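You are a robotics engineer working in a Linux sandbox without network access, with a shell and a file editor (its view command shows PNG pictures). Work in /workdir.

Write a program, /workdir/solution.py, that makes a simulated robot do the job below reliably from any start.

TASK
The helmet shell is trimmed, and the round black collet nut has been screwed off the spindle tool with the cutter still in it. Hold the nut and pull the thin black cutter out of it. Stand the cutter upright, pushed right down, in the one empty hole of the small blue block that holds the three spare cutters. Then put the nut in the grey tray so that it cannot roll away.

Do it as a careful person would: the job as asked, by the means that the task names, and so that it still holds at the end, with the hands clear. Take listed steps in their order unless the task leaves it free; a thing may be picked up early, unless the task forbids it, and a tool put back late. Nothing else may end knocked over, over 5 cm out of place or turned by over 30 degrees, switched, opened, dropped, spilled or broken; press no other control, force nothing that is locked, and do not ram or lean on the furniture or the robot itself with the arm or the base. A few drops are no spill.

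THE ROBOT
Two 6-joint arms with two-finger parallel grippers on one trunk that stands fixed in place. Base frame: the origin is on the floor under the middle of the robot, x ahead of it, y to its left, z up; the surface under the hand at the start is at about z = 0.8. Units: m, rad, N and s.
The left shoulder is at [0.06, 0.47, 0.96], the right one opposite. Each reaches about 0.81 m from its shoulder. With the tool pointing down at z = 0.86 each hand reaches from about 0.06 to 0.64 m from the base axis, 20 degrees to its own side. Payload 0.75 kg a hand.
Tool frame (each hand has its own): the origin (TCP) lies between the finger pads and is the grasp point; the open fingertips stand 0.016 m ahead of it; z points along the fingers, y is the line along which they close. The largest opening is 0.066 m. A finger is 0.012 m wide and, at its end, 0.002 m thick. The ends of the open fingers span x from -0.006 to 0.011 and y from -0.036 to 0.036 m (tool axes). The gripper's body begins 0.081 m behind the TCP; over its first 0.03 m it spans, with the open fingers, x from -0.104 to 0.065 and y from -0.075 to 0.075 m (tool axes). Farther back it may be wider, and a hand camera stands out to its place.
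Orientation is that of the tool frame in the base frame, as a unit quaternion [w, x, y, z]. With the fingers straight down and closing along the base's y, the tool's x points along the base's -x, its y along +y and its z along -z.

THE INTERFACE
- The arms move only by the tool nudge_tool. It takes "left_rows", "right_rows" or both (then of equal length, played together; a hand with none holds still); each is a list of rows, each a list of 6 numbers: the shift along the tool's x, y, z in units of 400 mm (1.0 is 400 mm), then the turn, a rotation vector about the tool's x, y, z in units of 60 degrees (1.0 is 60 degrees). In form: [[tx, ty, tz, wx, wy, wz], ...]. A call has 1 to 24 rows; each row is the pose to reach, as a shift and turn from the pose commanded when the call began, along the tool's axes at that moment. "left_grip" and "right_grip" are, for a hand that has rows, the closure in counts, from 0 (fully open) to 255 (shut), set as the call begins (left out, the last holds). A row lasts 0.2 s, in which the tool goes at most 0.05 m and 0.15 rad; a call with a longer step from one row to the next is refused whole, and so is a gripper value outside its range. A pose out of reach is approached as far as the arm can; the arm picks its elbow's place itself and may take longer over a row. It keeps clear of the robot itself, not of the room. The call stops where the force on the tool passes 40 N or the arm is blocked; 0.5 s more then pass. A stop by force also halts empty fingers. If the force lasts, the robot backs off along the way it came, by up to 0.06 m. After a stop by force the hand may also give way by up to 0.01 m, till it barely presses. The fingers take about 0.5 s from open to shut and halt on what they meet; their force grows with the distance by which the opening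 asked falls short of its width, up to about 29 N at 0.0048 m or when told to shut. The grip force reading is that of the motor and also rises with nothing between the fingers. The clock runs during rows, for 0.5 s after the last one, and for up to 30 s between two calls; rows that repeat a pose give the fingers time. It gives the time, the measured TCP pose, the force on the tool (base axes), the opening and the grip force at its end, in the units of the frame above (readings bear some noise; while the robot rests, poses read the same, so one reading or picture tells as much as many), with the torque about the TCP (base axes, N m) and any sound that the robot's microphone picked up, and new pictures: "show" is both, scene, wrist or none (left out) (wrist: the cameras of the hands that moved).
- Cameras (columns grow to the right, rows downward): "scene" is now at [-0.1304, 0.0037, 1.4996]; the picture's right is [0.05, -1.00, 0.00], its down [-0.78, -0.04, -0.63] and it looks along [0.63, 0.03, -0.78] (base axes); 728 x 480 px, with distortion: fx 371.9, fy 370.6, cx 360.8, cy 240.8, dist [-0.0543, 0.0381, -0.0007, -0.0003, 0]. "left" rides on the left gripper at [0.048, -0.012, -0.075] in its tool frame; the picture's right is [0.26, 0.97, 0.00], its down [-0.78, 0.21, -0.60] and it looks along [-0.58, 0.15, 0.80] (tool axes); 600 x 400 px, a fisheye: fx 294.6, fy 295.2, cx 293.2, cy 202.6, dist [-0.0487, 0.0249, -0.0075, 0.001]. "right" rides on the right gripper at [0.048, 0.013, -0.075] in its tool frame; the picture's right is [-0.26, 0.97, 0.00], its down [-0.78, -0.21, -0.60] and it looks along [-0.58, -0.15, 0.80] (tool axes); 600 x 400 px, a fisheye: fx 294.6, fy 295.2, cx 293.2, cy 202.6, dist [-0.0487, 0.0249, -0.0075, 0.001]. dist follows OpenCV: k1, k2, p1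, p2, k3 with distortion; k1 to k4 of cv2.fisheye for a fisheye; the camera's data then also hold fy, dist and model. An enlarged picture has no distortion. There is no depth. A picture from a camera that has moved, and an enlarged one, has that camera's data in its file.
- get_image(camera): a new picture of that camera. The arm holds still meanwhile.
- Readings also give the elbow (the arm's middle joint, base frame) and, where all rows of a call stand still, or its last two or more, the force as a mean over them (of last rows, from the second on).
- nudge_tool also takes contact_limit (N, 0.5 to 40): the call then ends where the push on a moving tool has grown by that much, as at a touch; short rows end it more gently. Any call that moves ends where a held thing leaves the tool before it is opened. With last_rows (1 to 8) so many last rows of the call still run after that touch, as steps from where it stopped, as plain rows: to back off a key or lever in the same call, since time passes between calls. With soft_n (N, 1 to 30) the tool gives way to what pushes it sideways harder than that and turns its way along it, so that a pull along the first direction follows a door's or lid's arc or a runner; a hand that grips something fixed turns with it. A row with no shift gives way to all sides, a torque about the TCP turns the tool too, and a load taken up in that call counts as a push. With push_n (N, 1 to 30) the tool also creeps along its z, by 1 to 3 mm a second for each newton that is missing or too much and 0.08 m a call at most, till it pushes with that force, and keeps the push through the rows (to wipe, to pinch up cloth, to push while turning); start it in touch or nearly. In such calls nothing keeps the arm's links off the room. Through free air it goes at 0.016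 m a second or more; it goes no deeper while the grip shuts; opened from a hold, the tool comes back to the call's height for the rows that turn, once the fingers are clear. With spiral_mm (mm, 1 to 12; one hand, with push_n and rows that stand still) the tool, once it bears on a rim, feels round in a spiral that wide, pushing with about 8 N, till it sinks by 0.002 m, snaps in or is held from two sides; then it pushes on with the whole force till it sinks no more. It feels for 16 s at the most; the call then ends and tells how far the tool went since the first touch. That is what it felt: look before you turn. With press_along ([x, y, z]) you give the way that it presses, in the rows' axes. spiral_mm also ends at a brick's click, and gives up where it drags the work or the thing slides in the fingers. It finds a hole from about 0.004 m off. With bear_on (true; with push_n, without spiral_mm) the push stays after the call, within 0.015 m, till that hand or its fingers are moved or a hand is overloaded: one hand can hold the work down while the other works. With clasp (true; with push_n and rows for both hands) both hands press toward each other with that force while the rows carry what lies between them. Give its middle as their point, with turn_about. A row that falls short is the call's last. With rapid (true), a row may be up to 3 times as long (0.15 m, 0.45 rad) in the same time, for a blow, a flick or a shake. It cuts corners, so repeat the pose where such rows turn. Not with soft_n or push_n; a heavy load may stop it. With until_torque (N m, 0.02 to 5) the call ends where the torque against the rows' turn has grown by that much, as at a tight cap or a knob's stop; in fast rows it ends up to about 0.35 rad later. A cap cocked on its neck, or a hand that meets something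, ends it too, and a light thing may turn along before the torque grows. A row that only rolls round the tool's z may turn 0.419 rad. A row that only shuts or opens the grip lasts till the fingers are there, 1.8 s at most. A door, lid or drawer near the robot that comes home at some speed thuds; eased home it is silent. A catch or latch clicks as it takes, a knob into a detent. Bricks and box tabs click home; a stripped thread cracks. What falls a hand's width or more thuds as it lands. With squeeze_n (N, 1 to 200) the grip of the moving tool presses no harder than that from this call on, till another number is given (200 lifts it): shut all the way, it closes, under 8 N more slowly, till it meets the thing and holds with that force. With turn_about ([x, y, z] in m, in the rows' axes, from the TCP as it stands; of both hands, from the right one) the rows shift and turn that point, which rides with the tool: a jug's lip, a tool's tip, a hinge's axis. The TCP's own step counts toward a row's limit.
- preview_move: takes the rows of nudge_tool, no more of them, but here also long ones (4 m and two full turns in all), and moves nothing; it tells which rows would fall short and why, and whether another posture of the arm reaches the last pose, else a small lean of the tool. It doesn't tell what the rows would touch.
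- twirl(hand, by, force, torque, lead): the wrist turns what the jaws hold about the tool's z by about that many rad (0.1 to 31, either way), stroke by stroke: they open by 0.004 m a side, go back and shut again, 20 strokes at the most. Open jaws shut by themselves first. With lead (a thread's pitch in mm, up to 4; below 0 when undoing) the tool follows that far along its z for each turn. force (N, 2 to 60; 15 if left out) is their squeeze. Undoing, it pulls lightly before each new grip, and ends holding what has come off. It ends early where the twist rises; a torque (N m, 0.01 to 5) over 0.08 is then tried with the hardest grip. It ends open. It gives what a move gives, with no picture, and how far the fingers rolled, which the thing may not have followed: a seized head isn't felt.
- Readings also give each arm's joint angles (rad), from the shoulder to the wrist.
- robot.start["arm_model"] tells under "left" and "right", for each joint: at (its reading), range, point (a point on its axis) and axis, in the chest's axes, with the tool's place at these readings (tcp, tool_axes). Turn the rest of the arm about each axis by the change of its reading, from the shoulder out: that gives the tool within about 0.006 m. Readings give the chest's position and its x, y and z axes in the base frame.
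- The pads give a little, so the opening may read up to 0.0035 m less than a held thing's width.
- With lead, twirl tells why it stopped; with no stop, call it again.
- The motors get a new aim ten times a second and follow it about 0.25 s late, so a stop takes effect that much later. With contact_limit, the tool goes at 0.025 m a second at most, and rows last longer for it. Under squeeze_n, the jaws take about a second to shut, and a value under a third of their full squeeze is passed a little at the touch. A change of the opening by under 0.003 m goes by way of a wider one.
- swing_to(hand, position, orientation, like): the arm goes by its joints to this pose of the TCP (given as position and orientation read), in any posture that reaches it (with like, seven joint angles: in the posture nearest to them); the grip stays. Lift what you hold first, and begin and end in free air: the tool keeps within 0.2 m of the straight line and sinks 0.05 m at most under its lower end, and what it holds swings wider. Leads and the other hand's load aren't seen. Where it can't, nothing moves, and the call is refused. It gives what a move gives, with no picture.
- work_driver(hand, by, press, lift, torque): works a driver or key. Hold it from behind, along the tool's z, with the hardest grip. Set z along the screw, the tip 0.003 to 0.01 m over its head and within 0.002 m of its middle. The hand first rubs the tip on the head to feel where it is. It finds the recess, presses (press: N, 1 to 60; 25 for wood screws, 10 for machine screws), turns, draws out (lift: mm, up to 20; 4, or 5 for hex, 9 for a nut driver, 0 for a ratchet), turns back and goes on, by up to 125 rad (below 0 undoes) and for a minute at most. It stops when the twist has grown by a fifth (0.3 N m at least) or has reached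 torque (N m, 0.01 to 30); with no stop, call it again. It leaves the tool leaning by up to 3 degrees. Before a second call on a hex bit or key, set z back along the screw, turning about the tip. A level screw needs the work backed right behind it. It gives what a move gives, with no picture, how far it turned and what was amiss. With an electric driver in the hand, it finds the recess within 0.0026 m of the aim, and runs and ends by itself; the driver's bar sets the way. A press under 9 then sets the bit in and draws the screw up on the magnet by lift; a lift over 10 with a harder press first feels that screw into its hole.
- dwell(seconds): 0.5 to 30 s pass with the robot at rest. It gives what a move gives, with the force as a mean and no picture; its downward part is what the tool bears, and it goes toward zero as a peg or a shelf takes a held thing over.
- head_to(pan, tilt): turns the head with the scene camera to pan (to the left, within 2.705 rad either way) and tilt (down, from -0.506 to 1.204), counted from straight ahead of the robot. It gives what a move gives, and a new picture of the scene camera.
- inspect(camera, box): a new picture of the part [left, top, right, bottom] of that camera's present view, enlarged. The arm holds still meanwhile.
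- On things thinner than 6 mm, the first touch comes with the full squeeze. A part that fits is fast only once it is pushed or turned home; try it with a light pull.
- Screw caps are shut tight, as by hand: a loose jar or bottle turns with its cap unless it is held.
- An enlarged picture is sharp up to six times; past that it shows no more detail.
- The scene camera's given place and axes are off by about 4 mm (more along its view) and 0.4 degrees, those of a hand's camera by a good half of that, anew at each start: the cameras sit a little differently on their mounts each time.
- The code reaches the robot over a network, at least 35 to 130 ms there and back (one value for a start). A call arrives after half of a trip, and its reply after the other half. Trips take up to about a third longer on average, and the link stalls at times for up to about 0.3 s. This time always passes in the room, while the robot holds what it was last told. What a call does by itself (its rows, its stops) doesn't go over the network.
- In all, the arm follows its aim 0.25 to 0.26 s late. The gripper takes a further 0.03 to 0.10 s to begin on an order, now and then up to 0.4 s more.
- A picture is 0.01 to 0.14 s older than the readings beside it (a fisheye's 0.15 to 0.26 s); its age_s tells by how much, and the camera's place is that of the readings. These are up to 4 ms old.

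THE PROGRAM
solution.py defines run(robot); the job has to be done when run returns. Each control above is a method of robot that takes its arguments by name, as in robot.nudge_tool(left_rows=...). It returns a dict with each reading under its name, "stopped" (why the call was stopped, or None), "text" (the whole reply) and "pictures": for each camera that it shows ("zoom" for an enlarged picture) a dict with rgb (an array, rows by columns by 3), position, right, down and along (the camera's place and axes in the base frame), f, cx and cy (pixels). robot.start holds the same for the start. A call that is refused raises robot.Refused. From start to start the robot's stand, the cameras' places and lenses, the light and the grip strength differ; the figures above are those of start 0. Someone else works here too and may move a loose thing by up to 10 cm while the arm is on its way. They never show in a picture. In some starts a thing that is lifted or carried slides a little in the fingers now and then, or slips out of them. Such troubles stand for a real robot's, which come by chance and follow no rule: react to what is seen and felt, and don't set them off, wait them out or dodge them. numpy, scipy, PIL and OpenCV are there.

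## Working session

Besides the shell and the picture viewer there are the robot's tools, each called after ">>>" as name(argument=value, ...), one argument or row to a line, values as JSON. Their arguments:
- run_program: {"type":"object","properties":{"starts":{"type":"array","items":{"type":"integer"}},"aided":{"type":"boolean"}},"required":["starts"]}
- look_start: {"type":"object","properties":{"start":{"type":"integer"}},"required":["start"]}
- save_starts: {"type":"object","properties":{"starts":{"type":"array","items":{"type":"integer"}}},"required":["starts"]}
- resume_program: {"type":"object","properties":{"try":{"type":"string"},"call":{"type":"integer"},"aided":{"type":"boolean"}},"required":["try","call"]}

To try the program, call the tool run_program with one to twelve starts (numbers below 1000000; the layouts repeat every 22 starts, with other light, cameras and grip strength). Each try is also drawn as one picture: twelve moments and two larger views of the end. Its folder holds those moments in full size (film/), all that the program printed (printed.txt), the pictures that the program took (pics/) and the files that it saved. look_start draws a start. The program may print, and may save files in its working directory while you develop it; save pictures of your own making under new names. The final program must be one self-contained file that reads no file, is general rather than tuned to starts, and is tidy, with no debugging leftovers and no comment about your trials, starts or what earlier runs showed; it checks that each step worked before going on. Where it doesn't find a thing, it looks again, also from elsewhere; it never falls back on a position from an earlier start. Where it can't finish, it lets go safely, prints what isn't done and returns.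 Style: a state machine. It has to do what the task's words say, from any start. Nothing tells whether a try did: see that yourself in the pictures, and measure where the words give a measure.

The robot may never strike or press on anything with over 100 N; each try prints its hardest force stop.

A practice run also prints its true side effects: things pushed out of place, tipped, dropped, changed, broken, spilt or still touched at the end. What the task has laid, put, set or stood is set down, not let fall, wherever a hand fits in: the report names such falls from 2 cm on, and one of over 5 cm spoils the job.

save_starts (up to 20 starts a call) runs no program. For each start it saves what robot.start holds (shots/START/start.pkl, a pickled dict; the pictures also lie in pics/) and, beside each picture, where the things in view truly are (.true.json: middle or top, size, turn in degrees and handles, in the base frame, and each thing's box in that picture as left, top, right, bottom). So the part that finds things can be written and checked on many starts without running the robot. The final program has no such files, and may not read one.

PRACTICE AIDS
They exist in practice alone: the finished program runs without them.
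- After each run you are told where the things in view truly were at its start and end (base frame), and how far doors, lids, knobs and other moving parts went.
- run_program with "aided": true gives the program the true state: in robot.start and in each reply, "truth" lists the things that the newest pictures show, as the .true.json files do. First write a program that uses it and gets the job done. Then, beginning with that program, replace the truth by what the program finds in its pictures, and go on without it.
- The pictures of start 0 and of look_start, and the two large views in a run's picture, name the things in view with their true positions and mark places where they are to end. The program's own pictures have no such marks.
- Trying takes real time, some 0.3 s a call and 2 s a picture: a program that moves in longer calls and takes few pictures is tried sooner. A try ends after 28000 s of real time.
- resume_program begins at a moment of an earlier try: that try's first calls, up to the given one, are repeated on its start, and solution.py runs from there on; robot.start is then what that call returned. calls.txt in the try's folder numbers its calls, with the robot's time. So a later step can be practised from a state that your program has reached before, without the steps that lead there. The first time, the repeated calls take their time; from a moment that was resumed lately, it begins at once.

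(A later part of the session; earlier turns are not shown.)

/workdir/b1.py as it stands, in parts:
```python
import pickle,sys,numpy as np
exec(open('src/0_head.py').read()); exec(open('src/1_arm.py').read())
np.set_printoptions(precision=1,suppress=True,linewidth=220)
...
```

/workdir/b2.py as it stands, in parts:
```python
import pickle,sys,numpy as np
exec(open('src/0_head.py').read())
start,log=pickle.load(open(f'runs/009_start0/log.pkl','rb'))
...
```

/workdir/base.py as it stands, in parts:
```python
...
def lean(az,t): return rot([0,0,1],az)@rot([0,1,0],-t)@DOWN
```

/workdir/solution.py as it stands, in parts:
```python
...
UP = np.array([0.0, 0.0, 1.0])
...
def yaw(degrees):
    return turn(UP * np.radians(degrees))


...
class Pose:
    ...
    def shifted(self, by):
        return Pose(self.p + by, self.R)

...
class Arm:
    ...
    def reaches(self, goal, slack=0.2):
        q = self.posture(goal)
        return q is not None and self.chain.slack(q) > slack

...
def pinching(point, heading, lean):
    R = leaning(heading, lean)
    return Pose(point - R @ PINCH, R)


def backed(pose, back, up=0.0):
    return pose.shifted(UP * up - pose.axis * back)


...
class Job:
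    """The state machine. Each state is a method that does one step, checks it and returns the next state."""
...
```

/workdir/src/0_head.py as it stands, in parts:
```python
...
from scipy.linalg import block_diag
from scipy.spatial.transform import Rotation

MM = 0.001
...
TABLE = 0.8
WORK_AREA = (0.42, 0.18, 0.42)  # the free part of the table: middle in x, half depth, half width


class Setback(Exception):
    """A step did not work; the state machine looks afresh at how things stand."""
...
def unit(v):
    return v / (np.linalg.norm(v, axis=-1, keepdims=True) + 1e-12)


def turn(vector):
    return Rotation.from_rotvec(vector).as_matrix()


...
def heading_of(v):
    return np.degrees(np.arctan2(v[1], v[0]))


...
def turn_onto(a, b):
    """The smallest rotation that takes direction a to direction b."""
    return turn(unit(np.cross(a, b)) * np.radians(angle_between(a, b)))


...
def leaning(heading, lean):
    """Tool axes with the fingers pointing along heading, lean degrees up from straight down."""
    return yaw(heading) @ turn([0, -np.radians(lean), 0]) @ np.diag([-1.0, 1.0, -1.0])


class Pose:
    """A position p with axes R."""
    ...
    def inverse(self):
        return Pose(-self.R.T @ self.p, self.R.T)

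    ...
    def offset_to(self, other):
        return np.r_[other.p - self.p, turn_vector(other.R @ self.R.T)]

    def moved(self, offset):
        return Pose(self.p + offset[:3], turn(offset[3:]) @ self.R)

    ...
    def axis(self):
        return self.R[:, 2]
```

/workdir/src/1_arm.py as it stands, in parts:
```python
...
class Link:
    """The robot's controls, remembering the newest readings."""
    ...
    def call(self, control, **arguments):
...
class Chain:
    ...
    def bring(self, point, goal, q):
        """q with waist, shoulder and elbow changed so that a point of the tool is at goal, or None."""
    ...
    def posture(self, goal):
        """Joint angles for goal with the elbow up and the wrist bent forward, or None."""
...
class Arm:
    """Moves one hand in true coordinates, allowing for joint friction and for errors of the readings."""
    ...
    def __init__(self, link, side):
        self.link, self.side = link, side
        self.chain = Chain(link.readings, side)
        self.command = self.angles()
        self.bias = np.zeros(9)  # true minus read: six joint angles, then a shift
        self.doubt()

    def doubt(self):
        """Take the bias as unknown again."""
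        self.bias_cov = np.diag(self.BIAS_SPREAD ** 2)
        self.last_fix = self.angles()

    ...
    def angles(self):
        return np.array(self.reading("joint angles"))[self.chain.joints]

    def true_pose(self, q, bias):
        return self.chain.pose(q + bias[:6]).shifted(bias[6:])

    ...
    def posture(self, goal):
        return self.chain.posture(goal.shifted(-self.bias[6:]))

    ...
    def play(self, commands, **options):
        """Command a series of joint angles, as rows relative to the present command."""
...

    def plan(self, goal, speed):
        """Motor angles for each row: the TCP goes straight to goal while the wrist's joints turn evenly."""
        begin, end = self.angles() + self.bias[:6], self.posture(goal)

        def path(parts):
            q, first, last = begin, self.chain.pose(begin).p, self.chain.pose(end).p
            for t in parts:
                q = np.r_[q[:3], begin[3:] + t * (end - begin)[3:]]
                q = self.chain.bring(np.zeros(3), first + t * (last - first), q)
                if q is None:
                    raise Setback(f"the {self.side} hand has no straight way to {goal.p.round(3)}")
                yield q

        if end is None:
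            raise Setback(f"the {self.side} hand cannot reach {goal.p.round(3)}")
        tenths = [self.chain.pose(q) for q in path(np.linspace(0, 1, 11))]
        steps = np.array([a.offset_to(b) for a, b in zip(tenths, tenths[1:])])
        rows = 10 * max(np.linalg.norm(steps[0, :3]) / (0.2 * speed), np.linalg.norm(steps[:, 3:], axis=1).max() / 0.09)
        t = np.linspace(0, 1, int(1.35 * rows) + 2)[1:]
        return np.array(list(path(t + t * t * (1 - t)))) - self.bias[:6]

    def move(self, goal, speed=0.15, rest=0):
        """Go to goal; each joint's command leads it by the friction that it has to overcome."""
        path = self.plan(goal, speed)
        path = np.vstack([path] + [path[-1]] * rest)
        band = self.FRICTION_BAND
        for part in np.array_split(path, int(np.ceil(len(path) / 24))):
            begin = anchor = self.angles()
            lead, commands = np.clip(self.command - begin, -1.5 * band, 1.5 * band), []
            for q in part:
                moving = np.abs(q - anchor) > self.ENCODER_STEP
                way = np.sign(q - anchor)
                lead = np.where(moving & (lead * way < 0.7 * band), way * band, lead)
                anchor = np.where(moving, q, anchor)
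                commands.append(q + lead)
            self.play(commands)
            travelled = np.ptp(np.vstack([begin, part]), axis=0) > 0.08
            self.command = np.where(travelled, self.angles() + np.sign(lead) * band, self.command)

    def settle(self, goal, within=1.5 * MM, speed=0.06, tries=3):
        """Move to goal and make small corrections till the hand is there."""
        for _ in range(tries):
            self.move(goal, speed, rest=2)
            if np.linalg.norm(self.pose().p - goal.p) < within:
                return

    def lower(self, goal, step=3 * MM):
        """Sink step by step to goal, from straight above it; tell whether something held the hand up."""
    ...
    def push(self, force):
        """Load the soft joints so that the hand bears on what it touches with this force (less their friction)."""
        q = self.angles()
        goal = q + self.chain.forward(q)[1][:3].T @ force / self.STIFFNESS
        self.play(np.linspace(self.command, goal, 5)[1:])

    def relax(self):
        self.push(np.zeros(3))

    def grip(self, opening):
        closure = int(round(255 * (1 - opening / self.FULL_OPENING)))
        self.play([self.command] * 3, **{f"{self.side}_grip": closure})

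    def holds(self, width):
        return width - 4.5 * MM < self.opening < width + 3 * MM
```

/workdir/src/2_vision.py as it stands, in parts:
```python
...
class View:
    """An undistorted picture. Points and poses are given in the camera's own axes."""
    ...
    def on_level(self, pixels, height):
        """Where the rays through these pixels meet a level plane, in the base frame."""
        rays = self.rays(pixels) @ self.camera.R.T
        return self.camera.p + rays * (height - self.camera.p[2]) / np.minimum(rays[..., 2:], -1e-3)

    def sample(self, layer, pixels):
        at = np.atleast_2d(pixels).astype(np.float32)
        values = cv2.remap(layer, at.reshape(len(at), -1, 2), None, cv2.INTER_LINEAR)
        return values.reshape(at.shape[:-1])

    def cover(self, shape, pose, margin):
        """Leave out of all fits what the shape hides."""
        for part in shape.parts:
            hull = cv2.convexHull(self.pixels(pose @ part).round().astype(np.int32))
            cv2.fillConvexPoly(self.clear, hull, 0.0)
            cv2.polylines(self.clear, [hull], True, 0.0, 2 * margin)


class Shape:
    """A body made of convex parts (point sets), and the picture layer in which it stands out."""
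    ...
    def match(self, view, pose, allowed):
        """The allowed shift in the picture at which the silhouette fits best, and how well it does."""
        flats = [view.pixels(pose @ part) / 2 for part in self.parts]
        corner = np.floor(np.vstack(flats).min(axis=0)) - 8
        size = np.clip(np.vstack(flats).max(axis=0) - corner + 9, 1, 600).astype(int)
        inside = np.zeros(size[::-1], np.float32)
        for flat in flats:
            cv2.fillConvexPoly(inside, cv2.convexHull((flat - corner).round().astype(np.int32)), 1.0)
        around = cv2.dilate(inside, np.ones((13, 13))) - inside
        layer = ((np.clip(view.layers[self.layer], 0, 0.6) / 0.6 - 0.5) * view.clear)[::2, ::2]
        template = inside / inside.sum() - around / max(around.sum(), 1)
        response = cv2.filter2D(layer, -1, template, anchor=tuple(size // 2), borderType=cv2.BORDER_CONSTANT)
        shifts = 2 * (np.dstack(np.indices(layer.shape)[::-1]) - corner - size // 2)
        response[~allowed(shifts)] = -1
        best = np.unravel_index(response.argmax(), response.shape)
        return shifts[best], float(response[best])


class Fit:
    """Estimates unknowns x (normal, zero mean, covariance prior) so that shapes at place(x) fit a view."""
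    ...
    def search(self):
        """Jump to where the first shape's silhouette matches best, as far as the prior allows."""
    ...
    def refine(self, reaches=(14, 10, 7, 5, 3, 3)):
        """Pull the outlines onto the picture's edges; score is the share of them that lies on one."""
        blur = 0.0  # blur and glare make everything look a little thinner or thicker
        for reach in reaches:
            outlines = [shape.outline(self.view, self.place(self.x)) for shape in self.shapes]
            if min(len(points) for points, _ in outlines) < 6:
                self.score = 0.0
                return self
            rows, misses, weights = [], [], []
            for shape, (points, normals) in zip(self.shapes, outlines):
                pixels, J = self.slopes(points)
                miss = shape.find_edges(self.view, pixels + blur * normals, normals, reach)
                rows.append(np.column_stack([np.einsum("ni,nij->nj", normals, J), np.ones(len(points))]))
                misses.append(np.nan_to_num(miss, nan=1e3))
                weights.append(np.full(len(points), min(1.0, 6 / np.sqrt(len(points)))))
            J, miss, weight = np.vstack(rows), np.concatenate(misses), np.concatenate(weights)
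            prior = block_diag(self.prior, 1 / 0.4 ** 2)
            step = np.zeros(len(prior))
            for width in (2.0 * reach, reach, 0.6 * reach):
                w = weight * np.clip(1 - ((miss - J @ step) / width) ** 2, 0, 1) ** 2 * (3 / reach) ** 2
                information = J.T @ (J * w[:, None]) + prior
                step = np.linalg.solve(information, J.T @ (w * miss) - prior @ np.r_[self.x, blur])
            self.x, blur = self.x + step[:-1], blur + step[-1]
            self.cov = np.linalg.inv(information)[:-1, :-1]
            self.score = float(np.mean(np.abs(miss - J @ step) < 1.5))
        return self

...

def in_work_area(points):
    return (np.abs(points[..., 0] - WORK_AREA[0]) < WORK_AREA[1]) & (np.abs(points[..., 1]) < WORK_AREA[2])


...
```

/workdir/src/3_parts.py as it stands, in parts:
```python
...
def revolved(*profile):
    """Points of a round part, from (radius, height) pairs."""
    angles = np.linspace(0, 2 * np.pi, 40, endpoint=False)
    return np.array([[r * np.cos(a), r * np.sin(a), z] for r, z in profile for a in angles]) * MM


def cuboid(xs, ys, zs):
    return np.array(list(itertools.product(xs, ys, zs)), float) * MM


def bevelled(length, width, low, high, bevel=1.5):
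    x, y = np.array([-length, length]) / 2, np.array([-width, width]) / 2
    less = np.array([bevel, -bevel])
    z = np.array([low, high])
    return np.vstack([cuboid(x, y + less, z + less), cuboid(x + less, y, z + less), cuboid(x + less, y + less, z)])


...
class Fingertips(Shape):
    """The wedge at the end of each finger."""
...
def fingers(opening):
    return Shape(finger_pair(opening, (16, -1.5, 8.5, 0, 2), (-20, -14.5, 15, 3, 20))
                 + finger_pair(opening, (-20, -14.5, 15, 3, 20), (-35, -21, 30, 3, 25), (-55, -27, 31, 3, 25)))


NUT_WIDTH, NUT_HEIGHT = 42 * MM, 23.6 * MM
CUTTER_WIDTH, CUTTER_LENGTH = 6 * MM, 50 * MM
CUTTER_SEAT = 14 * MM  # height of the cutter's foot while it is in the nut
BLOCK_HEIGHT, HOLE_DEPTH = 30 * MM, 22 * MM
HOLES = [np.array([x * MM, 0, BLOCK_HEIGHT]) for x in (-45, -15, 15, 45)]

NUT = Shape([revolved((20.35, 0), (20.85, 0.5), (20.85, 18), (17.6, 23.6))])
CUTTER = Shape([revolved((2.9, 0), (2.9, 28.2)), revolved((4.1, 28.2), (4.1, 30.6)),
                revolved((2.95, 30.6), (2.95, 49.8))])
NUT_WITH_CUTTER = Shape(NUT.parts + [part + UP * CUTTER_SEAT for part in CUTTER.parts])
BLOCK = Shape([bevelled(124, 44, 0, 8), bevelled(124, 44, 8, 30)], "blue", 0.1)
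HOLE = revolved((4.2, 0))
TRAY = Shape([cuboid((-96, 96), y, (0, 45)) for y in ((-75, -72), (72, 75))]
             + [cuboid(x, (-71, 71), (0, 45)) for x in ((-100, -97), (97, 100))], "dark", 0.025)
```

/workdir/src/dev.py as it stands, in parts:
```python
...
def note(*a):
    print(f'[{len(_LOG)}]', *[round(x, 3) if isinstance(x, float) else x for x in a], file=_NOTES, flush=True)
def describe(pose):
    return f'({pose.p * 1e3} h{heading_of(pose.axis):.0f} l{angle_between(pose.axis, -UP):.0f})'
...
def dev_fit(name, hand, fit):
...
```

View /workdir/m.png

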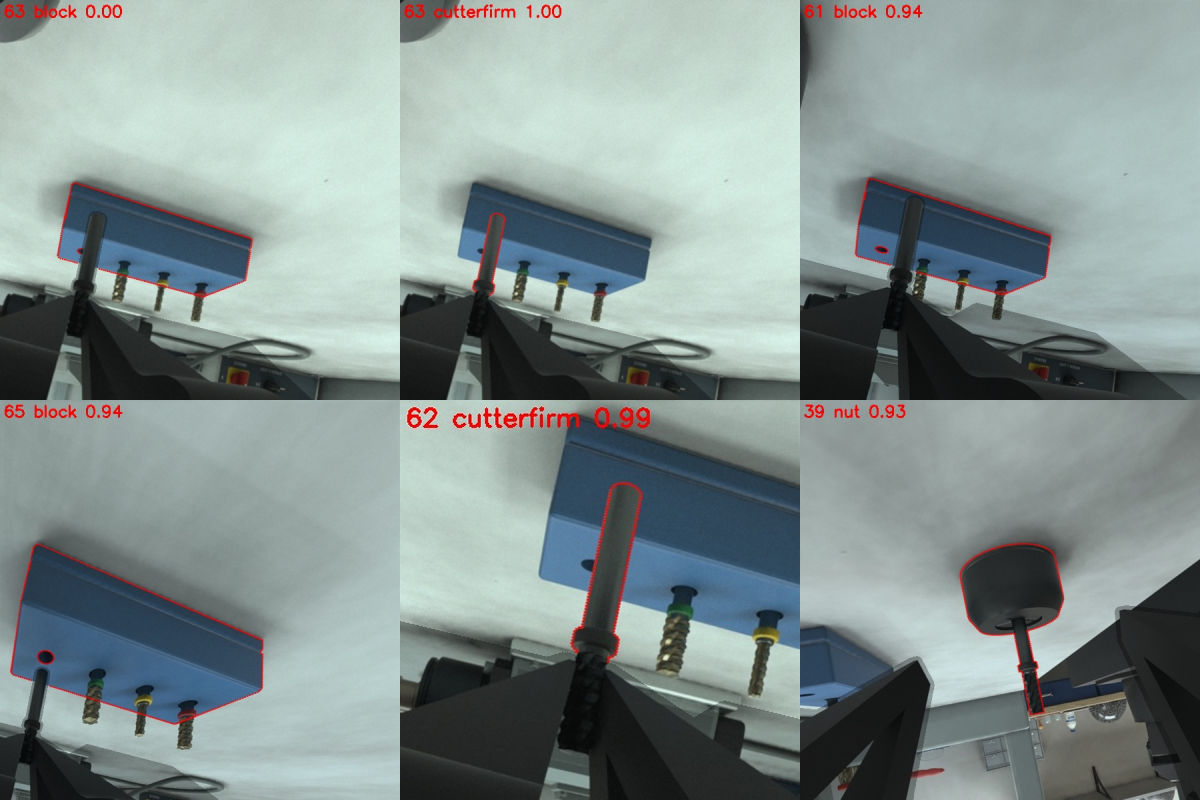

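```bash
cd /workdir && for s in 5 7 8; do echo == $s; cat runs/011_start$s/notes.txt; tail -5 runs/011_start$s/calls.txt | cut -c1-200; done; for s in 3 4 6; do echo == $s; grep -E "foot|lowered|pressed|pull |held|fetch|stow|block" runs/011_start$s/notes.txt; done
```

```text
== 5
[2] fit left tips 1.00 s2.1 [ 1.4  2.  -4.7] []
[4] fit right tips 1.00 s1.9 [-2.   2.9 -3.2] []
[6] survey 0.922 0.743 0.969 [469.4  62.2 800. ] [ 79.1 -10.   -3.5 -11.9] [449.1 187.2 830. ]
[6] fetch left [310. 100. 800.] (0.02, -45) ([469.2  62.4 822.5] h-45 l22) ([309.9 100.2 822.5] h-56 l22)
[9] fit left nut 0.92 s1.8 [ 0.4  0.   0.1 -4.8  3.2 -1.5] [ 0.6 -2.5  1.1]
[11] fit left nut 0.82 s0.8 [-0.   0.1 -0.  -0.1 -0.3 -0.7] [-1.2  1.4 -0.2]
[17] STOPPED stopped in row 10 (left hand): the held thing left the tool; the commanded pose is now the measured one
13 21.8 s nudge_tool
14 23.0 s nudge_tool
15 24.4 s nudge_tool
16 25.4 s nudge_tool
17 27.9 s nudge_tool
== 7
[2] fit left tips 1.00 s1.2 [-0.6 -1.8  2.2] []
[4] fit right tips 0.92 s1.7 [ 3.6 -0.1  2.5] []
[6] survey 1.0 0.86 0.968 [476.6 -50.5 800. ] [ 74.3 -17.2   2.3 -12.5] [455.6  75.9 830. ]
[6] fetch right [370.  10. 800.] (0.02, -15) ([476.5 -50.6 822.5] h45 l22) ([369.9   9.8 822.5] h57 l22)
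[9] fit right nut 0.98 s0.7 [-0.2  0.2 -0.3 -0.3  0.4  0.1] [4.4 3.7 0.5]
[11] fit right nut 0.88 s0.5 [ 0.   0.1 -0.1  0.4  0.1 -0.5] [ 0.7 -0.7 -0.2]
[16] STOPPED stopped in row 9 (right hand): the held thing left the tool; the commanded pose is now the measured one
12 20.1 s nudge_tool
13 21.4 s nudge_tool
14 22.8 s nudge_tool
15 23.8 s nudge_tool
16 26.1 s nudge_tool
== 8
[2] fit left tips 1.00 s2.0 [ 2.8  0.2 -4.1] []
[4] fit right tips 1.00 s1.0 [-2.1 -0.2  1.4] []
[6] survey 0.95 0.758 0.966 [475.5  45.6 800. ] [84.2 -5.5 -2.3 -8. ] [455.3 170.2 830. ]
[6] fetch left [340. 130. 800.] (0.02, -35) ([475.4  45.7 822.5] h-46 l22) ([339.9 130.2 822.5] h-51 l22)
[9] fit left nut 0.85 s1.8 [-0.9  0.2 -0.6  2.3  2.5  1.8] [ 9.2 -5.2  1.7]
[11] fit left nut 0.77 s0.3 [-0.   0.  -0.1 -0.   0.1  0.1] [ 0.5 -0.6 -0.3]
[23] put [345.3 130.6 800. ] [345.3 130.6 800.5]
21 30.5 s nudge_tool
22 31.9 s nudge_tool
23 33.3 s nudge_tool
24 35.1 s nudge_tool
25 36.5 s nudge_tool
== 3
[6] fetch right [340.  70. 800.] (0.02, -25) ([469.5   0.7 822.5] h49 l22) ([339.9  69.8 822.5] h63 l22)
[44] held 0.041 [-1.7 -1.3 -3.9]
[50] held0 [35.2  0.  35.2] [-76.3  -0.  -64.6]
[51] pull [ 0.1 -0.7 12.3] [-2.8 -0.7 -3.8] [-0.6, 0.8, -9.0] [1.9, 0.4, 15.4] 0.005
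[62] held [34.3  0.2 36.6] [-74.5  -0.7 -66.7]
[63] fit left block 0.92 s1.4 [ 0.4  0.1  0.1 -0.7 -0.1  0.5] [-0.9 -0.4 -0.7]
[67] fit left block 0.95 s0.4 [ 0.  -0.1  0.   0.1  0.  -0.1] [ 0.5 -0.3  0.3]
[67] foot [-0.3  1.2  5.9] held [34.2  0.1 36.6] [-74.1  -0.6 -67.2]
[69] foot [-0.5  0.7  1.9]
[71] lowered True [ 0.8 -3.4  0. ] [3.5, -5.8, 7.5]
[75] fit left block 0.95 s1.4 [ 0.   0.   0.  -0.   0.1  0.1] [ 0.8 -0.7 -0.2]
[75] foot [-0.1 -0.3  6.4] held [34.2  0.1 36.6] [-74.1  -0.6 -67.2]
[77] foot [-0.7 -1.1  2.8]
[86] lowered False [ -1.2  -1.2 -23. ] [1.9, -4.4, 7.6]
[88] pressed [ -1.3  -1.1 -23.3] [-2.6, 2.9, 13.7]
[95] stow right ([343.6  72.8 822.6] h62 l22) ([ 447.4 -185.2  825.5] h16 l22)
== 4
[6] fetch right [370.  10. 800.] (0.02, -15) ([464.3 -52.5 822.5] h46 l22) ([369.9   9.8 822.5] h57 l22)
[43] held 0.041 [-0.7  0.9  0.2]
[49] held0 [37.   0.  34.4] [-77.    0.  -63.8]
[50] pull [-0.6 -0.2 11. ] [-1.   0.8 -0.9] [-0.8, 0.9, -9.9] [-2.7, -2.0, 14.2] 0.005
[51] pull [ 1.2 -0.2 26.7] [-1.   0.8 -0.9] [1.7, -1.3, -7.6] [-2.8, -2.3, 14.9] 0.005
[62] held [36.4  0.4 36.7] [-73.3  -1.2 -68. ]
[63] fit left block 0.93 s0.9 [ 0.2  0.1 -0.  -0.3  0.   0.2] [-1.   1.2 -0.7]
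[65] fit left block 0.95 s0.5 [-0.1 -0.  -0.1  0.  -0.3 -0.2] [-0.8  1.   0.2]
[65] foot [-1.   0.6  7.2] held [36.4  0.3 36.8] [-73.2  -1.1 -68.1]
[67] foot [-1.  -0.1  0.9]
[75] lowered False [  0.8  -2.3 -20.1] [2.1, -3.7, 5.4]
[77] pressed [  0.6  -1.6 -22.8] [-2.7, 2.6, 14.5]
[84] stow right ([370.7  11.6 822.4] h57 l30) ([ 442.3 -241.5  825.4] h1 l30)
== 6
[6] fetch right [340. 100. 800.] (0.02, -35) ([465.7   8.1 822.5] h50 l22) ([339.9  99.8 822.5] h64 l22)
[39] held 0.041 [0.8 1.6 0.5]
[44] held0 [36.1 -0.  34.5] [-76.7   0.  -64.2]
[45] pull [-2.  -0.2 14. ] [-0.9  2.3 -1.9] [-0.1, 0.2, -10.1] [-2.4, -3.0, 13.7] 0.005
[56] held [35.2  0.4 35.6] [-75.   -0.5 -66.1]
[57] fit left block 0.93 s1.3 [-0.1  0.4 -0.  -0.5  0.8  1.1] [-2.4  1.   0.2]
[60] fit left block 0.95 s0.3 [ 0.   0.   0.   0.2  0.1 -0.1] [ 0.9 -0.1  0.2]
[60] foot [0.2 0.7 5.6] held [35.2  0.3 35.8] [-74.8  -0.5 -66.4]
[62] foot [-0.3  0.8  2.2]
[71] lowered False [  0.6  -0.3 -20.8] [1.0, -2.2, 5.7]
[73] pressed [  1.3  -0.1 -20.8] [-2.0, 3.1, 12.9]
[80] stow right ([342.2  98.  822.5] h64 l22) ([ 444.3 -180.   825.5] h7 l22)
```

```bash
cd /workdir && python3 - <<'E'
import pickle,numpy as np
for s in (5,7):
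    start,log=pickle.load(open(f'runs/011_start{s}/log.pkl','rb'))
    for c,k,r in log[-4:]:
        print(c,{a:(len(b) if isinstance(b,list) else b) for a,b in k.items()},r['t'],r['left_position'],r['right_position'],r['left_opening'],r['right_opening'],r['stopped'])
    print(log[-1][2]['text'])
    print(log[-1][2].keys())
E
```

```text
nudge_tool {'left_rows': 3} 23.0 [0.472, 0.0502, 0.8267] [0.2686, -0.3319, 1.0294] 0.066 0.066 None
nudge_tool {'left_rows': 3, 'left_grip': 255} 24.4 [0.4722, 0.0502, 0.8266] [0.2686, -0.332, 1.0294] 0.0403 0.066 None
nudge_tool {'left_rows': 2} 25.4 [0.4714, 0.0505, 0.836] [0.2686, -0.332, 1.0295] 0.0403 0.066 None
nudge_tool {'left_rows': 14} 27.9 [0.3446, 0.0819, 0.8479] [0.2686, -0.332, 1.0296] 0.0 0.066 stopped in row 10 (left hand): the held thing left the tool; the commanded pose is now the measured one
t: 27.9
left_position: [0.3446, 0.0819, 0.8479]
left_orientation: [0.186, 0.386, 0.895, -0.124]
left_force: [-10.0, 12.0, 1.0]
left_ft_torque: [-0.24, -0.08, 0.07]
left_opening: 0.0
left_grasp_force: 23.6
left_joint angles: [0.925, 0.367, 0.0, 1.894, 0.073, 0.433, 0.049]
left_elbow: [0.1581, 0.34, 1.2191]
right_position: [0.2686, -0.332, 1.0296]
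right_orientation: [0.089, 0.001, 0.996, 0.006]
right_force: [0.1, -0.2, 1.7]
right_ft_torque: [-0.18, 0.1, -0.01]
right_opening: 0.066
right_grasp_force: 0.0
right_joint angles: [0.665, -0.456, 0.0, 2.124, -0.103, 1.326, 0.686]
right_elbow: [-0.0021, -0.5181, 1.256]
left joints allow a turn about the tool's z of: [3.142, -2.967]
chest position: [-0.0001, 0.0, 0.9601]
chest axes: [[1.0, 0.0, 0.0], [0.0, 1.0, 0.0], [0.0, 0.0, 1.0]]
head pan, tilt: [0.0, 0.88]
stopped in row 10 (left hand): the held thing left the tool; the commanded pose is now the measured one
dict_keys(['stopped', 'text', 't', 'left_position', 'left_orientation', 'left_force', 'left_ft_torque', 'left_opening', 'left_grasp_force', 'left_joint angles', 'left_elbow', 'right_position', 'right_orientation', 'right_force', 'right_ft_torque', 'right_opening', 'right_grasp_force', 'right_joint angles', 'right_elbow', "left joints allow a turn about the tool's z of", 'chest position', 'chest axes', 'head pan, tilt', 'stopped in row 10 (left hand)', 'truth', 'pictures'])
nudge_tool {'right_rows': 3} 21.4 [0.2676, 0.3331, 1.032] [0.4712, -0.052, 0.8242] 0.0659 0.0659 None
nudge_tool {'right_rows': 3, 'right_grip': 255} 22.8 [0.2676, 0.3331, 1.0321] [0.4712, -0.0531, 0.8244] 0.0659 0.041 None
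nudge_tool {'right_rows': 2} 23.8 [0.2676, 0.3331, 1.0321] [0.4696, -0.0552, 0.8332] 0.0659 0.041 None
nudge_tool {'right_rows': 11} 26.1 [0.2675, 0.3331, 1.0321] [0.3773, -0.0002, 0.8418] 0.0659 0.0 stopped in row 9 (right hand): the held thing left the tool; the commanded pose is now the measured one
t: 26.1
left_position: [0.2675, 0.3331, 1.0321]
left_orientation: [0.09, -0.001, 0.996, -0.008]
left_force: [-0.5, 0.5, 1.4]
left_ft_torque: [0.19, 0.07, -0.03]
left_opening: 0.0659
left_grasp_force: 0.0
left_joint angles: [0.663, -0.466, 0.0, 2.124, -0.101, 1.332, 0.682]
left_elbow: [-0.004, 0.52, 1.255]
right_position: [0.3773, -0.0002, 0.8418]
right_orientation: [0.177, -0.457, 0.867, 0.088]
right_force: [2.7, 3.8, 1.3]
right_ft_torque: [-0.36, 0.18, 0.01]
right_opening: 0.0
right_grasp_force: 14.0
right_joint angles: [0.981, 0.632, 0.0, 1.429, -0.021, 0.686, 0.024]
right_elbow: [0.1851, -0.2831, 1.1671]
right joints allow a turn about the tool's z of: [2.967, -2.967]
chest position: [-0.0, -0.0, 0.9599]
chest axes: [[1.0, 0.0, 0.0], [0.0, 1.0, 0.0], [0.0, 0.0, 1.0]]
head pan, tilt: [-0.002, 0.878]
stopped in row 9 (right hand): the held thing left the tool; the commanded pose is now the measured one
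dict_keys(['stopped', 'text', 't', 'left_position', 'left_orientation', 'left_force', 'left_ft_torque', 'left_opening', 'left_grasp_force', 'left_joint angles', 'left_elbow', 'right_position', 'right_orientation', 'right_force', 'right_ft_torque', 'right_opening', 'right_grasp_force', 'right_joint angles', 'right_elbow', "right joints allow a turn about the tool's z of", 'chest position', 'chest axes', 'head pan, tilt', 'stopped in row 9 (right hand)', 'truth', 'pictures'])
```

```bash
cd /workdir && ls runs/011_start1/pics | head -30; python3 - <<'E'
import pickle,numpy as np,cv2
start,log=pickle.load(open('runs/011_start1/log.pkl','rb'))
for c,k,r in log:
    if c=='inspect' and k['camera']=='scene':
        p=r['pictures']['zoom']; print(p['rgb'].shape,p['f'],p.keys()); cv2.imwrite('m.png',p['rgb'][...,::-1])
    if c=='head_to': print(r['pictures'].keys(), r['pictures']['scene'].keys())
print(start['arm_model']['left']['range'])
E
```

```text
000_left.json
000_left.png
000_right.json
000_right.png
000_scene.json
000_scene.png
002_zoom.json
002_zoom.png
005_zoom.json
005_zoom.png
006_scene.json
006_scene.png
007_zoom.json
007_zoom.png
011_zoom.json
011_zoom.png
013_zoom.json
013_zoom.png
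037_zoom.json
037_zoom.png
040_zoom.json
040_zoom.png
044_zoom.json
044_zoom.png
047_zoom.json
047_zoom.png
057_left.json
057_left.png
058_right.json
058_right.png
dict_keys(['scene']) dict_keys(['position', 'right', 'down', 'along', 'f', 'cx', 'cy', 'fy', 'dist', 'model', 'age_s', 'rgb'])
(479, 728, 3) 500.6 dict_keys(['position', 'right', 'down', 'along', 'f', 'cx', 'cy', 'age_s', 'rgb'])
[[-3.05433, 3.05433], [-1.81514, 1.22173], [0.0, 0.0], [0.03491, 3.10669], [-3.05433, 3.05433], [-1.8326, 2.19911], [-3.05433, 3.05433]]
```

View /workdir/m.png

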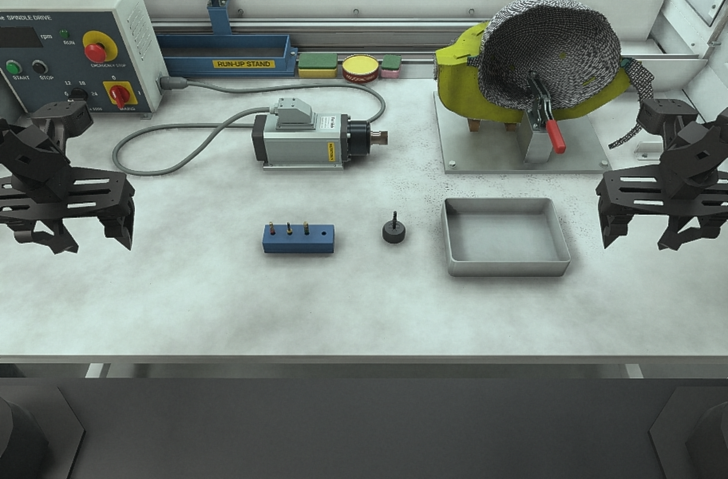

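```bash
cd /workdir && cat > b8.py <<'E'
import os,time; os.makedirs('/tmp/w',exist_ok=True); src=open('/workdir/solution.py').read(); os.chdir('/tmp/w'); exec(src)
import pickle
start=pickle.load(open(f'/workdir/shots/0/start.pkl','rb'))
class R: pass
r=R(); r.start=start; j=Job(r)
for lean in(-30,-36):
  print('lean',lean,' foot heading 0..345')
  for x in(0.30,0.36,0.42,0.48):
    for y in(-0.1,0,0.07,0.14,0.21):
        s=''
        for hand in (j.left,j.right):
            for phi in range(0,360,15):
                g=pinching(np.array([x,y,0.81]),phi+180,lean)
                s+='#' if hand.reaches(g,0.15) and hand.reaches(backed(g,0.11,0.03),0.15) else '.'
            s+='  '
        print(x,y,'\t',s)
print('insertion lean 60, heading -90..90')
for x in(0.36,0.45,0.54):
    for y in(0,0.075,0.125,0.175,0.27):
      s=''
      for lean in(50,60):
        for h in range(-90,91,10):
            g=pinching(np.array([x,y,0.855]),h,lean)
            s+='#' if j.left.reaches(g,0.15) and j.left.reaches(g.shifted(UP*0.04-yaw(h)[:,0]*0.07),0.15) else '.'
        s+='  '
      print(x,y,'\t',s)
E
python3 b8.py
```

```text
lean -30  foot heading 0..345
0.3 -0.1 	 ................########  ####.########......#####  
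0.3 0 	 ###...........######.###  ####.######...........##  
0.3 0.07 	 #####.......########.###  ####.#####..............  
0.3 0.14 	 #######...##########..##  ..###.##................  
0.3 0.21 	 ####################..##  ........................  
0.36 -0.1 	 .................###.###  ############........####  
0.36 0 	 ###............#####.###  ####.#####............##  
0.36 0.07 	 ####.........###########  ####.####...............  
0.36 0.14 	 ######......#########.##  ...#.#..................  
0.36 0.21 	 #########.###########..#  ........................  
0.42 -0.1 	 ...................#.##.  ###.#######..........###  
0.42 0 	 ##..............########  #########..............#  
0.42 0.07 	 ####...........######.##  .###.###................  
0.42 0.14 	 ######........#######.##  ........................  
0.42 0.21 	 #######......########..#  ........................  
0.48 -0.1 	 ........................  ###.#####............###  
0.48 0 	 #................####.##  ###.####................  
0.48 0.07 	 ###.............#####.##  ........................  
0.48 0.14 	 #####..........#########  ........................  
0.48 0.21 	 ######.........#######.#  ........................  
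lean -36  foot heading 0..345
0.3 -0.1 	 #...............########  ###..########.......####  
0.3 0 	 ###...........######.###  ####.######...........##  
0.3 0.07 	 ####.........#######..##  ##########..............  
0.3 0.14 	 ######......########..##  ..######................  
0.3 0.21 	 #####################.##  ........................  
0.36 -0.1 	 .................###.###  ###..#######........####  
0.36 0 	 ###............#####.###  ####.#####............##  
0.36 0.07 	 ####..........######..##  ####.####...............  
0.36 0.14 	 ######.......#######..##  ..##.##.................  
0.36 0.21 	 #######.....#########..#  ........................  
0.42 -0.1 	 ..................##.##.  ###.######...........###  
0.42 0 	 ##..............########  #########..............#  
0.42 0.07 	 ####...........######.##  .###.###................  
0.42 0.14 	 #####.........#######..#  ........................  
0.42 0.21 	 ######........#######..#  ........................  
0.48 -0.1 	 ........................  ###.#####............###  
0.48 0 	 #................####.##  ###.####................  
0.48 0.07 	 ###.............#####.##  ..####..................  
0.48 0.14 	 ####............#####..#  ........................  
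0.48 0.21 	 ######.........#######.#  ........................  
insertion lean 60, heading -90..90
0.36 0 	 ###..#######.......  ###.########.......  
0.36 0.075 	 ####.##########....  ###..#########.....  
0.36 0.125 	 ####.###########...  ####..#########....  
0.36 0.175 	 #####.###########..  ####..##########...  
0.36 0.27 	 #####..############  ####....##########.  
0.45 0 	 ###...######.......  ####.#######.......  
0.45 0.075 	 ####..########.....  ####..#######......  
0.45 0.125 	 #####.#########....  #####.#########....  
0.45 0.175 	 #####.##########...  #####..#########...  
0.45 0.27 	 ######.############  ######..##########.  
0.54 0 	 ####..####.........  ####..####.........  
0.54 0.075 	 #####..######......  #####.######.......  
0.54 0.125 	 #####..#######.....  #####.########.....  
0.54 0.175 	 #####..########....  ######.########....  
0.54 0.27 	 #######.#########..  #######.#########..  
```

```bash
cd /workdir && cp -r src src_v1 && python3 - <<'E'
import re
def sub(path, old, new):
    s=open(path).read(); assert s.count(old)==1,(path,old,s.count(old)); open(path,'w').write(s.replace(old,new))

# ---- head
sub('src/0_head.py','''WORK_AREA = (0.42, 0.18, 0.42)  # the free part of the table: middle in x, half depth, half width
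''','''WORK_AREA = np.array([[0.24, -0.42, TABLE], [0.60, 0.42, TABLE]])  # corners of the free part of the table
''')
sub('src/0_head.py','from scipy.spatial.transform','from scipy.ndimage import maximum_filter1d\nfrom scipy.spatial.transform')

# ---- arm
s=open('src/1_arm.py').read()
a=s.index('    def plan(self, goal, speed):'); b=s.index('        path = np.vstack([path] + [path[-1]] * rest)')
s=s[:a]+'''    def path(self, goal, parts, arch=(0, 0)):
        """True joint angles at these parts of the way to goal, with the wrist's joints turning evenly.

        The TCP goes straight, but for arch: extra heights, spread evenly along the way."""
        begin, end = self.angles() + self.bias[:6], self.posture(goal)
        if end is None:
            raise Setback(f"the {self.side} hand cannot reach {goal.p.round(3)}")
        path, first, last = [begin], self.chain.pose(begin).p, self.chain.pose(end).p
        for t, height in zip(parts, np.interp(parts, np.linspace(0, 1, len(arch)), arch)):
            q = np.r_[path[-1][:3], begin[3:] + t * (end - begin)[3:]]
            path.append(self.chain.bring(np.zeros(3), first + t * (last - first) + UP * height, q))
            if path[-1] is None:
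                raise Setback(f"the {self.side} hand has no straight way to {goal.p.round(3)}")
        return np.array(path[1:])

    def way_to(self, goal, arch=(0, 0)):
        """The tool's poses at even steps of the way to goal."""
        return [self.chain.pose(q).shifted(self.bias[6:]) for q in self.path(goal, np.linspace(0, 1, 13), arch)]

    def move(self, goal, speed=0.15, rest=0, arch=(0, 0)):
        """Go to goal; each joint's command leads it by the friction that it has to overcome."""
        way = self.way_to(goal, arch)
        steps = np.array([a.offset_to(b) for a, b in zip(way, way[1:])])
        shift, swing = (np.linalg.norm(part, axis=1).max() * len(steps) for part in (steps[:, :3], steps[:, 3:]))
        t = np.linspace(0, 1, int(1.35 * max(shift / (0.2 * speed), swing / 0.09)) + 2)[1:]
        path = self.path(goal, t + t * t * (1 - t), arch) - self.bias[:6]
'''+s[b:]
open('src/1_arm.py','w').write(s)
sub('src/1_arm.py','''        self.command = self.angles()
        self.bias = np.zeros(9)  # true minus read: six joint angles, then a shift
        self.doubt()
''','''        self.command = self.angles()
        self.shut = False
        self.doubt()
''')
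sub('src/1_arm.py','''        """Take the bias as unknown again."""
''','''        """Take the readings' bias as unknown."""
        self.bias = np.zeros(9)  # true minus read: six joint angles, then a shift
''')
sub('src/1_arm.py','''        self.play([self.command] * 3, **{f"{self.side}_grip": closure})

    def holds(self, width):
        return width - 4.5 * MM < self.opening < width + 3 * MM
''','''        self.shut = opening == 0
        self.play([self.command] * 3, **{f"{self.side}_grip": closure})

    def holds(self, width):
        return self.shut and width - 4.5 * MM < self.opening < width + 3 * MM
''')

# ---- vision
sub('src/2_vision.py','''        layer = ((np.clip(view.layers[self.layer], 0, 0.6) / 0.6 - 0.5) * view.clear)[::2, ::2]
''','''        layer = (np.clip(view.layers[self.layer], 0, 0.7) * view.clear)[::2, ::2]
''')
sub('src/2_vision.py','''            if min(len(points) for points, _ in outlines) < 6:
                self.score = 0.0
                return self
            rows, misses, weights = [], [], []
            for shape, (points, normals) in zip(self.shapes, outlines):
                pixels''','''            if len(outlines[0][0]) < 12:
                self.score = 0.0
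                return self
            rows, misses, weights = [], [], []
            for shape, (points, normals) in zip(self.shapes, outlines):
                if len(points) < 6:
                    continue
                pixels''')
s=open('src/2_vision.py').read()
s=s[:s.index('def in_work_area')]+'''def find_resting(view, shape, attitudes, area):
    """The pose in the base frame in which the shape best fits the view, and the fit's score.

    attitudes are the poses to try, each resting with its middle over the origin; area is two opposite corners."""
    to_camera = view.camera.inverse()
    middle = shape.points.mean(axis=0)

    def within(points):
        return ((points > area[0]) & (points < area[1]))[..., :2].all(axis=-1)

    def slide(pose):
        centre = pose @ middle
        pixel = view.pixels(to_camera @ centre)
        shift, response = shape.match(view, to_camera @ pose, lambda s: within(view.on_level(pixel + s, centre[2])))
        return response, pose.shifted(view.on_level(pixel + shift, centre[2]) - centre)

    def fit(pose):
        def place(x):
            return pose.moved(np.r_[x[:2], 0, 0, 0, x[2]])

        prior = np.diag([8 * MM, 8 * MM, 0.15]) ** 2
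        result = Fit(view, [shape], lambda x: to_camera @ place(x), prior).refine((8, 5, 3, 3))
        return place(result.x), result.score

    rough = [slide(slide(attitude.shifted(area.mean(axis=0)))[1]) for attitude in attitudes]
    rough.sort(key=lambda found: -found[0])
    return max((fit(pose) for _, pose in rough[:4]), key=lambda found: found[1])


'''
open('src/2_vision.py','w').write(s)

# ---- parts
s=open('src/3_parts.py').read()
s=s[:s.index('NUT_WIDTH, NUT_HEIGHT')]+'''NUT_WIDTH, NUT_HEIGHT = 42 * MM, 23.6 * MM
CUTTER_WIDTH, CUTTER_LENGTH = 6 * MM, 50 * MM
CUTTER_SEAT = 14 * MM  # height of the cutter's foot while it is in the nut
HOLE_DEPTH, TRAY_FLOOR = 22 * MM, 4 * MM
HOLES = [np.array([x, 0, 30]) * MM for x in (-45, -15, 15, 45)]

NUT = Shape([revolved((20.35, 0), (20.85, 0.5), (20.85, 18), (17.6, 23.6))])
CUTTER_HEAD = Shape([revolved((4.1, 28.2), (4.1, 30.6)), revolved((2.95, 30.6), (2.95, 49.8))])
CUTTER = Shape([revolved((2.9, 0), (2.9, 28.2))] + CUTTER_HEAD.parts)
NUT_WITH_CUTTER = Shape(NUT.parts + [part + UP * CUTTER_SEAT for part in CUTTER.parts])
BLOCK = Shape([bevelled(124, 44, 0, 8), bevelled(124, 44, 8, 30)], "blue", 0.1)
HOLE = revolved((4.2, 0))
TRAY = Shape([cuboid((-96, 96), y, (0, 45)) for y in ((-75, -72), (72, 75))]
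             + [cuboid(x, (-71, 71), (0, 45)) for x in ((-100, -97), (97, 100))], "dark", 0.025)


def lying(heading, radius, length):
    """The attitude of a round part on its side, with its top toward heading."""
    R = yaw(heading) @ turn([0, np.pi / 2, 0])
    return Pose(UP * radius - R[:, 2] * length / 2, R)


def on_its_side(pose):
    return abs(pose.axis[2]) < 0.5


FLAT = [Pose(np.zeros(3), yaw(heading)) for heading in range(0, 180, 15)]
NUT_ATTITUDES = ([Pose(np.zeros(3)), Pose(UP * NUT_HEIGHT, turn([np.pi, 0, 0]))]
                 + [lying(heading, NUT_WIDTH / 2, NUT_HEIGHT) for heading in range(0, 360, 15)])
CUTTER_ATTITUDES = [lying(heading, 3.5 * MM, CUTTER_LENGTH) for heading in range(0, 360, 12)]


'''
open('src/3_parts.py','w').write(s)
E
cat > src/4_hand.py <<'E'
# ---------------------------------------------------------------- the cameras: on the hands and in the head

def webbed(corners):
    """Points along all lines between the corners of a convex part."""
    pairs = itertools.combinations(corners, 2)
    return np.vstack([np.linspace(a, b, int(np.linalg.norm(a - b) / (14 * MM)) + 2) for a, b in pairs])


def enlarge(link, camera, low, high, finest):
    box = [int(v) for v in np.r_[low, high]]
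    return View(link.call("inspect", camera=camera, box=box)["pictures"]["zoom"], finest)


class Hand(Arm):
    """An arm that corrects its readings by looking at parts whose place is known."""

    def __init__(self, link, side):
        super().__init__(link, side)
        self.lens = link.readings["pictures"][side]
        self.mount = self.pose().inverse() @ View(self.lens).camera
        y = self.mount.p[1] / MM
        body = [cuboid((-18, 28), (-75, 75), (-103, -75)), cuboid((-38, 30), (-30, 30), (-210, -86)),
                cuboid((-117, -63), (-23, 23), (-138, -95)), cuboid((40, 62), (y - 12, y + 12), (-96, -76))]
        self.body = np.vstack([webbed(part) for part in body])

    def hull(self, opening):
        """Points all over the hand, in tool axes."""
        return np.vstack([self.body] + [webbed(part) for part in fingers(opening).parts])

    def look(self, points, margin):
        """An enlarged picture of these points (tool axes)."""
        seen = self.mount.inverse() @ points
        angle = np.arctan2(np.linalg.norm(seen[:, :2], axis=1), seen[:, 2])
        pixels = unit(seen[:, :2]) * angle[:, None] * self.lens["f"] + [self.lens["cx"], self.lens["cy"]]
        size = np.array(self.lens["rgb"].shape[1::-1])
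        low = np.clip(pixels.min(axis=0) - margin, size * [0.1, 0], size * 0.7)
        high = np.clip(pixels.max(axis=0) + margin, low + 60, size * [0.9, 1])
        return enlarge(self.link, self.side, low, high, 520)

    def view_of(self, points, margin=25):
        """An enlarged picture of these points (base frame), less what the fingers hide."""
        view = self.look(self.pose().inverse() @ points, margin)
        view.camera = self.pose() @ self.mount
        view.cover(fingers(self.opening), self.mount.inverse(), int(view.f / 80))
        return view

    def calibrate_camera(self):
        """Find how the camera truly sits on the hand, from the outline of the open fingers; tell if that worked."""
        tips = Fingertips(self.opening)
        view = self.look(tips.points[tips.points[:, 2] > 0], 50)
        fit = Fit(view, [tips], lambda x: self.mount.shifted(x).inverse(), np.eye(3) * (2.5 * MM) ** 2)
        fit.refine((30, 22, 16, 10, 7, 5, 3))
        dev_fit('tips', self, fit)
        if fit.score > 0.6:
            self.mount = self.mount.shifted(fit.x)
        return fit.score > 0.6

    def sight(self, name, shapes, pose, view=None):
        """Find the shapes, which should be at pose, and correct the arm's bias to agree with them."""
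        q = self.angles()
        travel = np.linalg.norm(q - self.last_fix)
        if view is None:
            view = self.view_of(pose @ shapes[0].points, 70 if travel > 0.5 else 30)
        drift = np.diag(self.BIAS_DRIFT ** 2) * np.clip(travel, 0.02, 1.0)
        prior = block_diag(self.bias_cov + drift, np.radians(1.0) ** 2)

        def place(x):
            camera = self.true_pose(q, self.bias + x[:9]) @ self.mount
            return camera.inverse() @ pose.moved(np.r_[0, 0, 0, 0, 0, x[9]])

        fit = Fit(view, shapes, place, prior).search().refine()
        dev_fit(name, self, fit)
        if fit.score < 0.55 or fit.surprise > 4.5:
            raise Setback(f"the {name} is not where it was seen")
        self.bias, self.bias_cov, self.last_fix = self.bias + fit.x[:9], fit.cov[:9, :9], q


class Head:
    """The scene camera."""

    def __init__(self, link, hands):
        self.link, self.hands = link, hands
        self.direction = self.wide = None

    def aim(self, pan, tilt):
        if self.direction != (pan, tilt):
            self.wide = View(self.link.call("head_to", pan=pan, tilt=tilt)["pictures"]["scene"])
            self.direction = (pan, tilt)

    def view_of(self, points, margin=12):
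        """An enlarged picture of these points (base frame), less what the hands hide."""
        pixels = self.wide.pixels(self.wide.camera.inverse() @ points)
        size = np.array(self.wide.clear.shape[::-1])
        low, high = np.maximum(pixels.min(axis=0) - margin, 0), np.minimum(pixels.max(axis=0) + margin, size)
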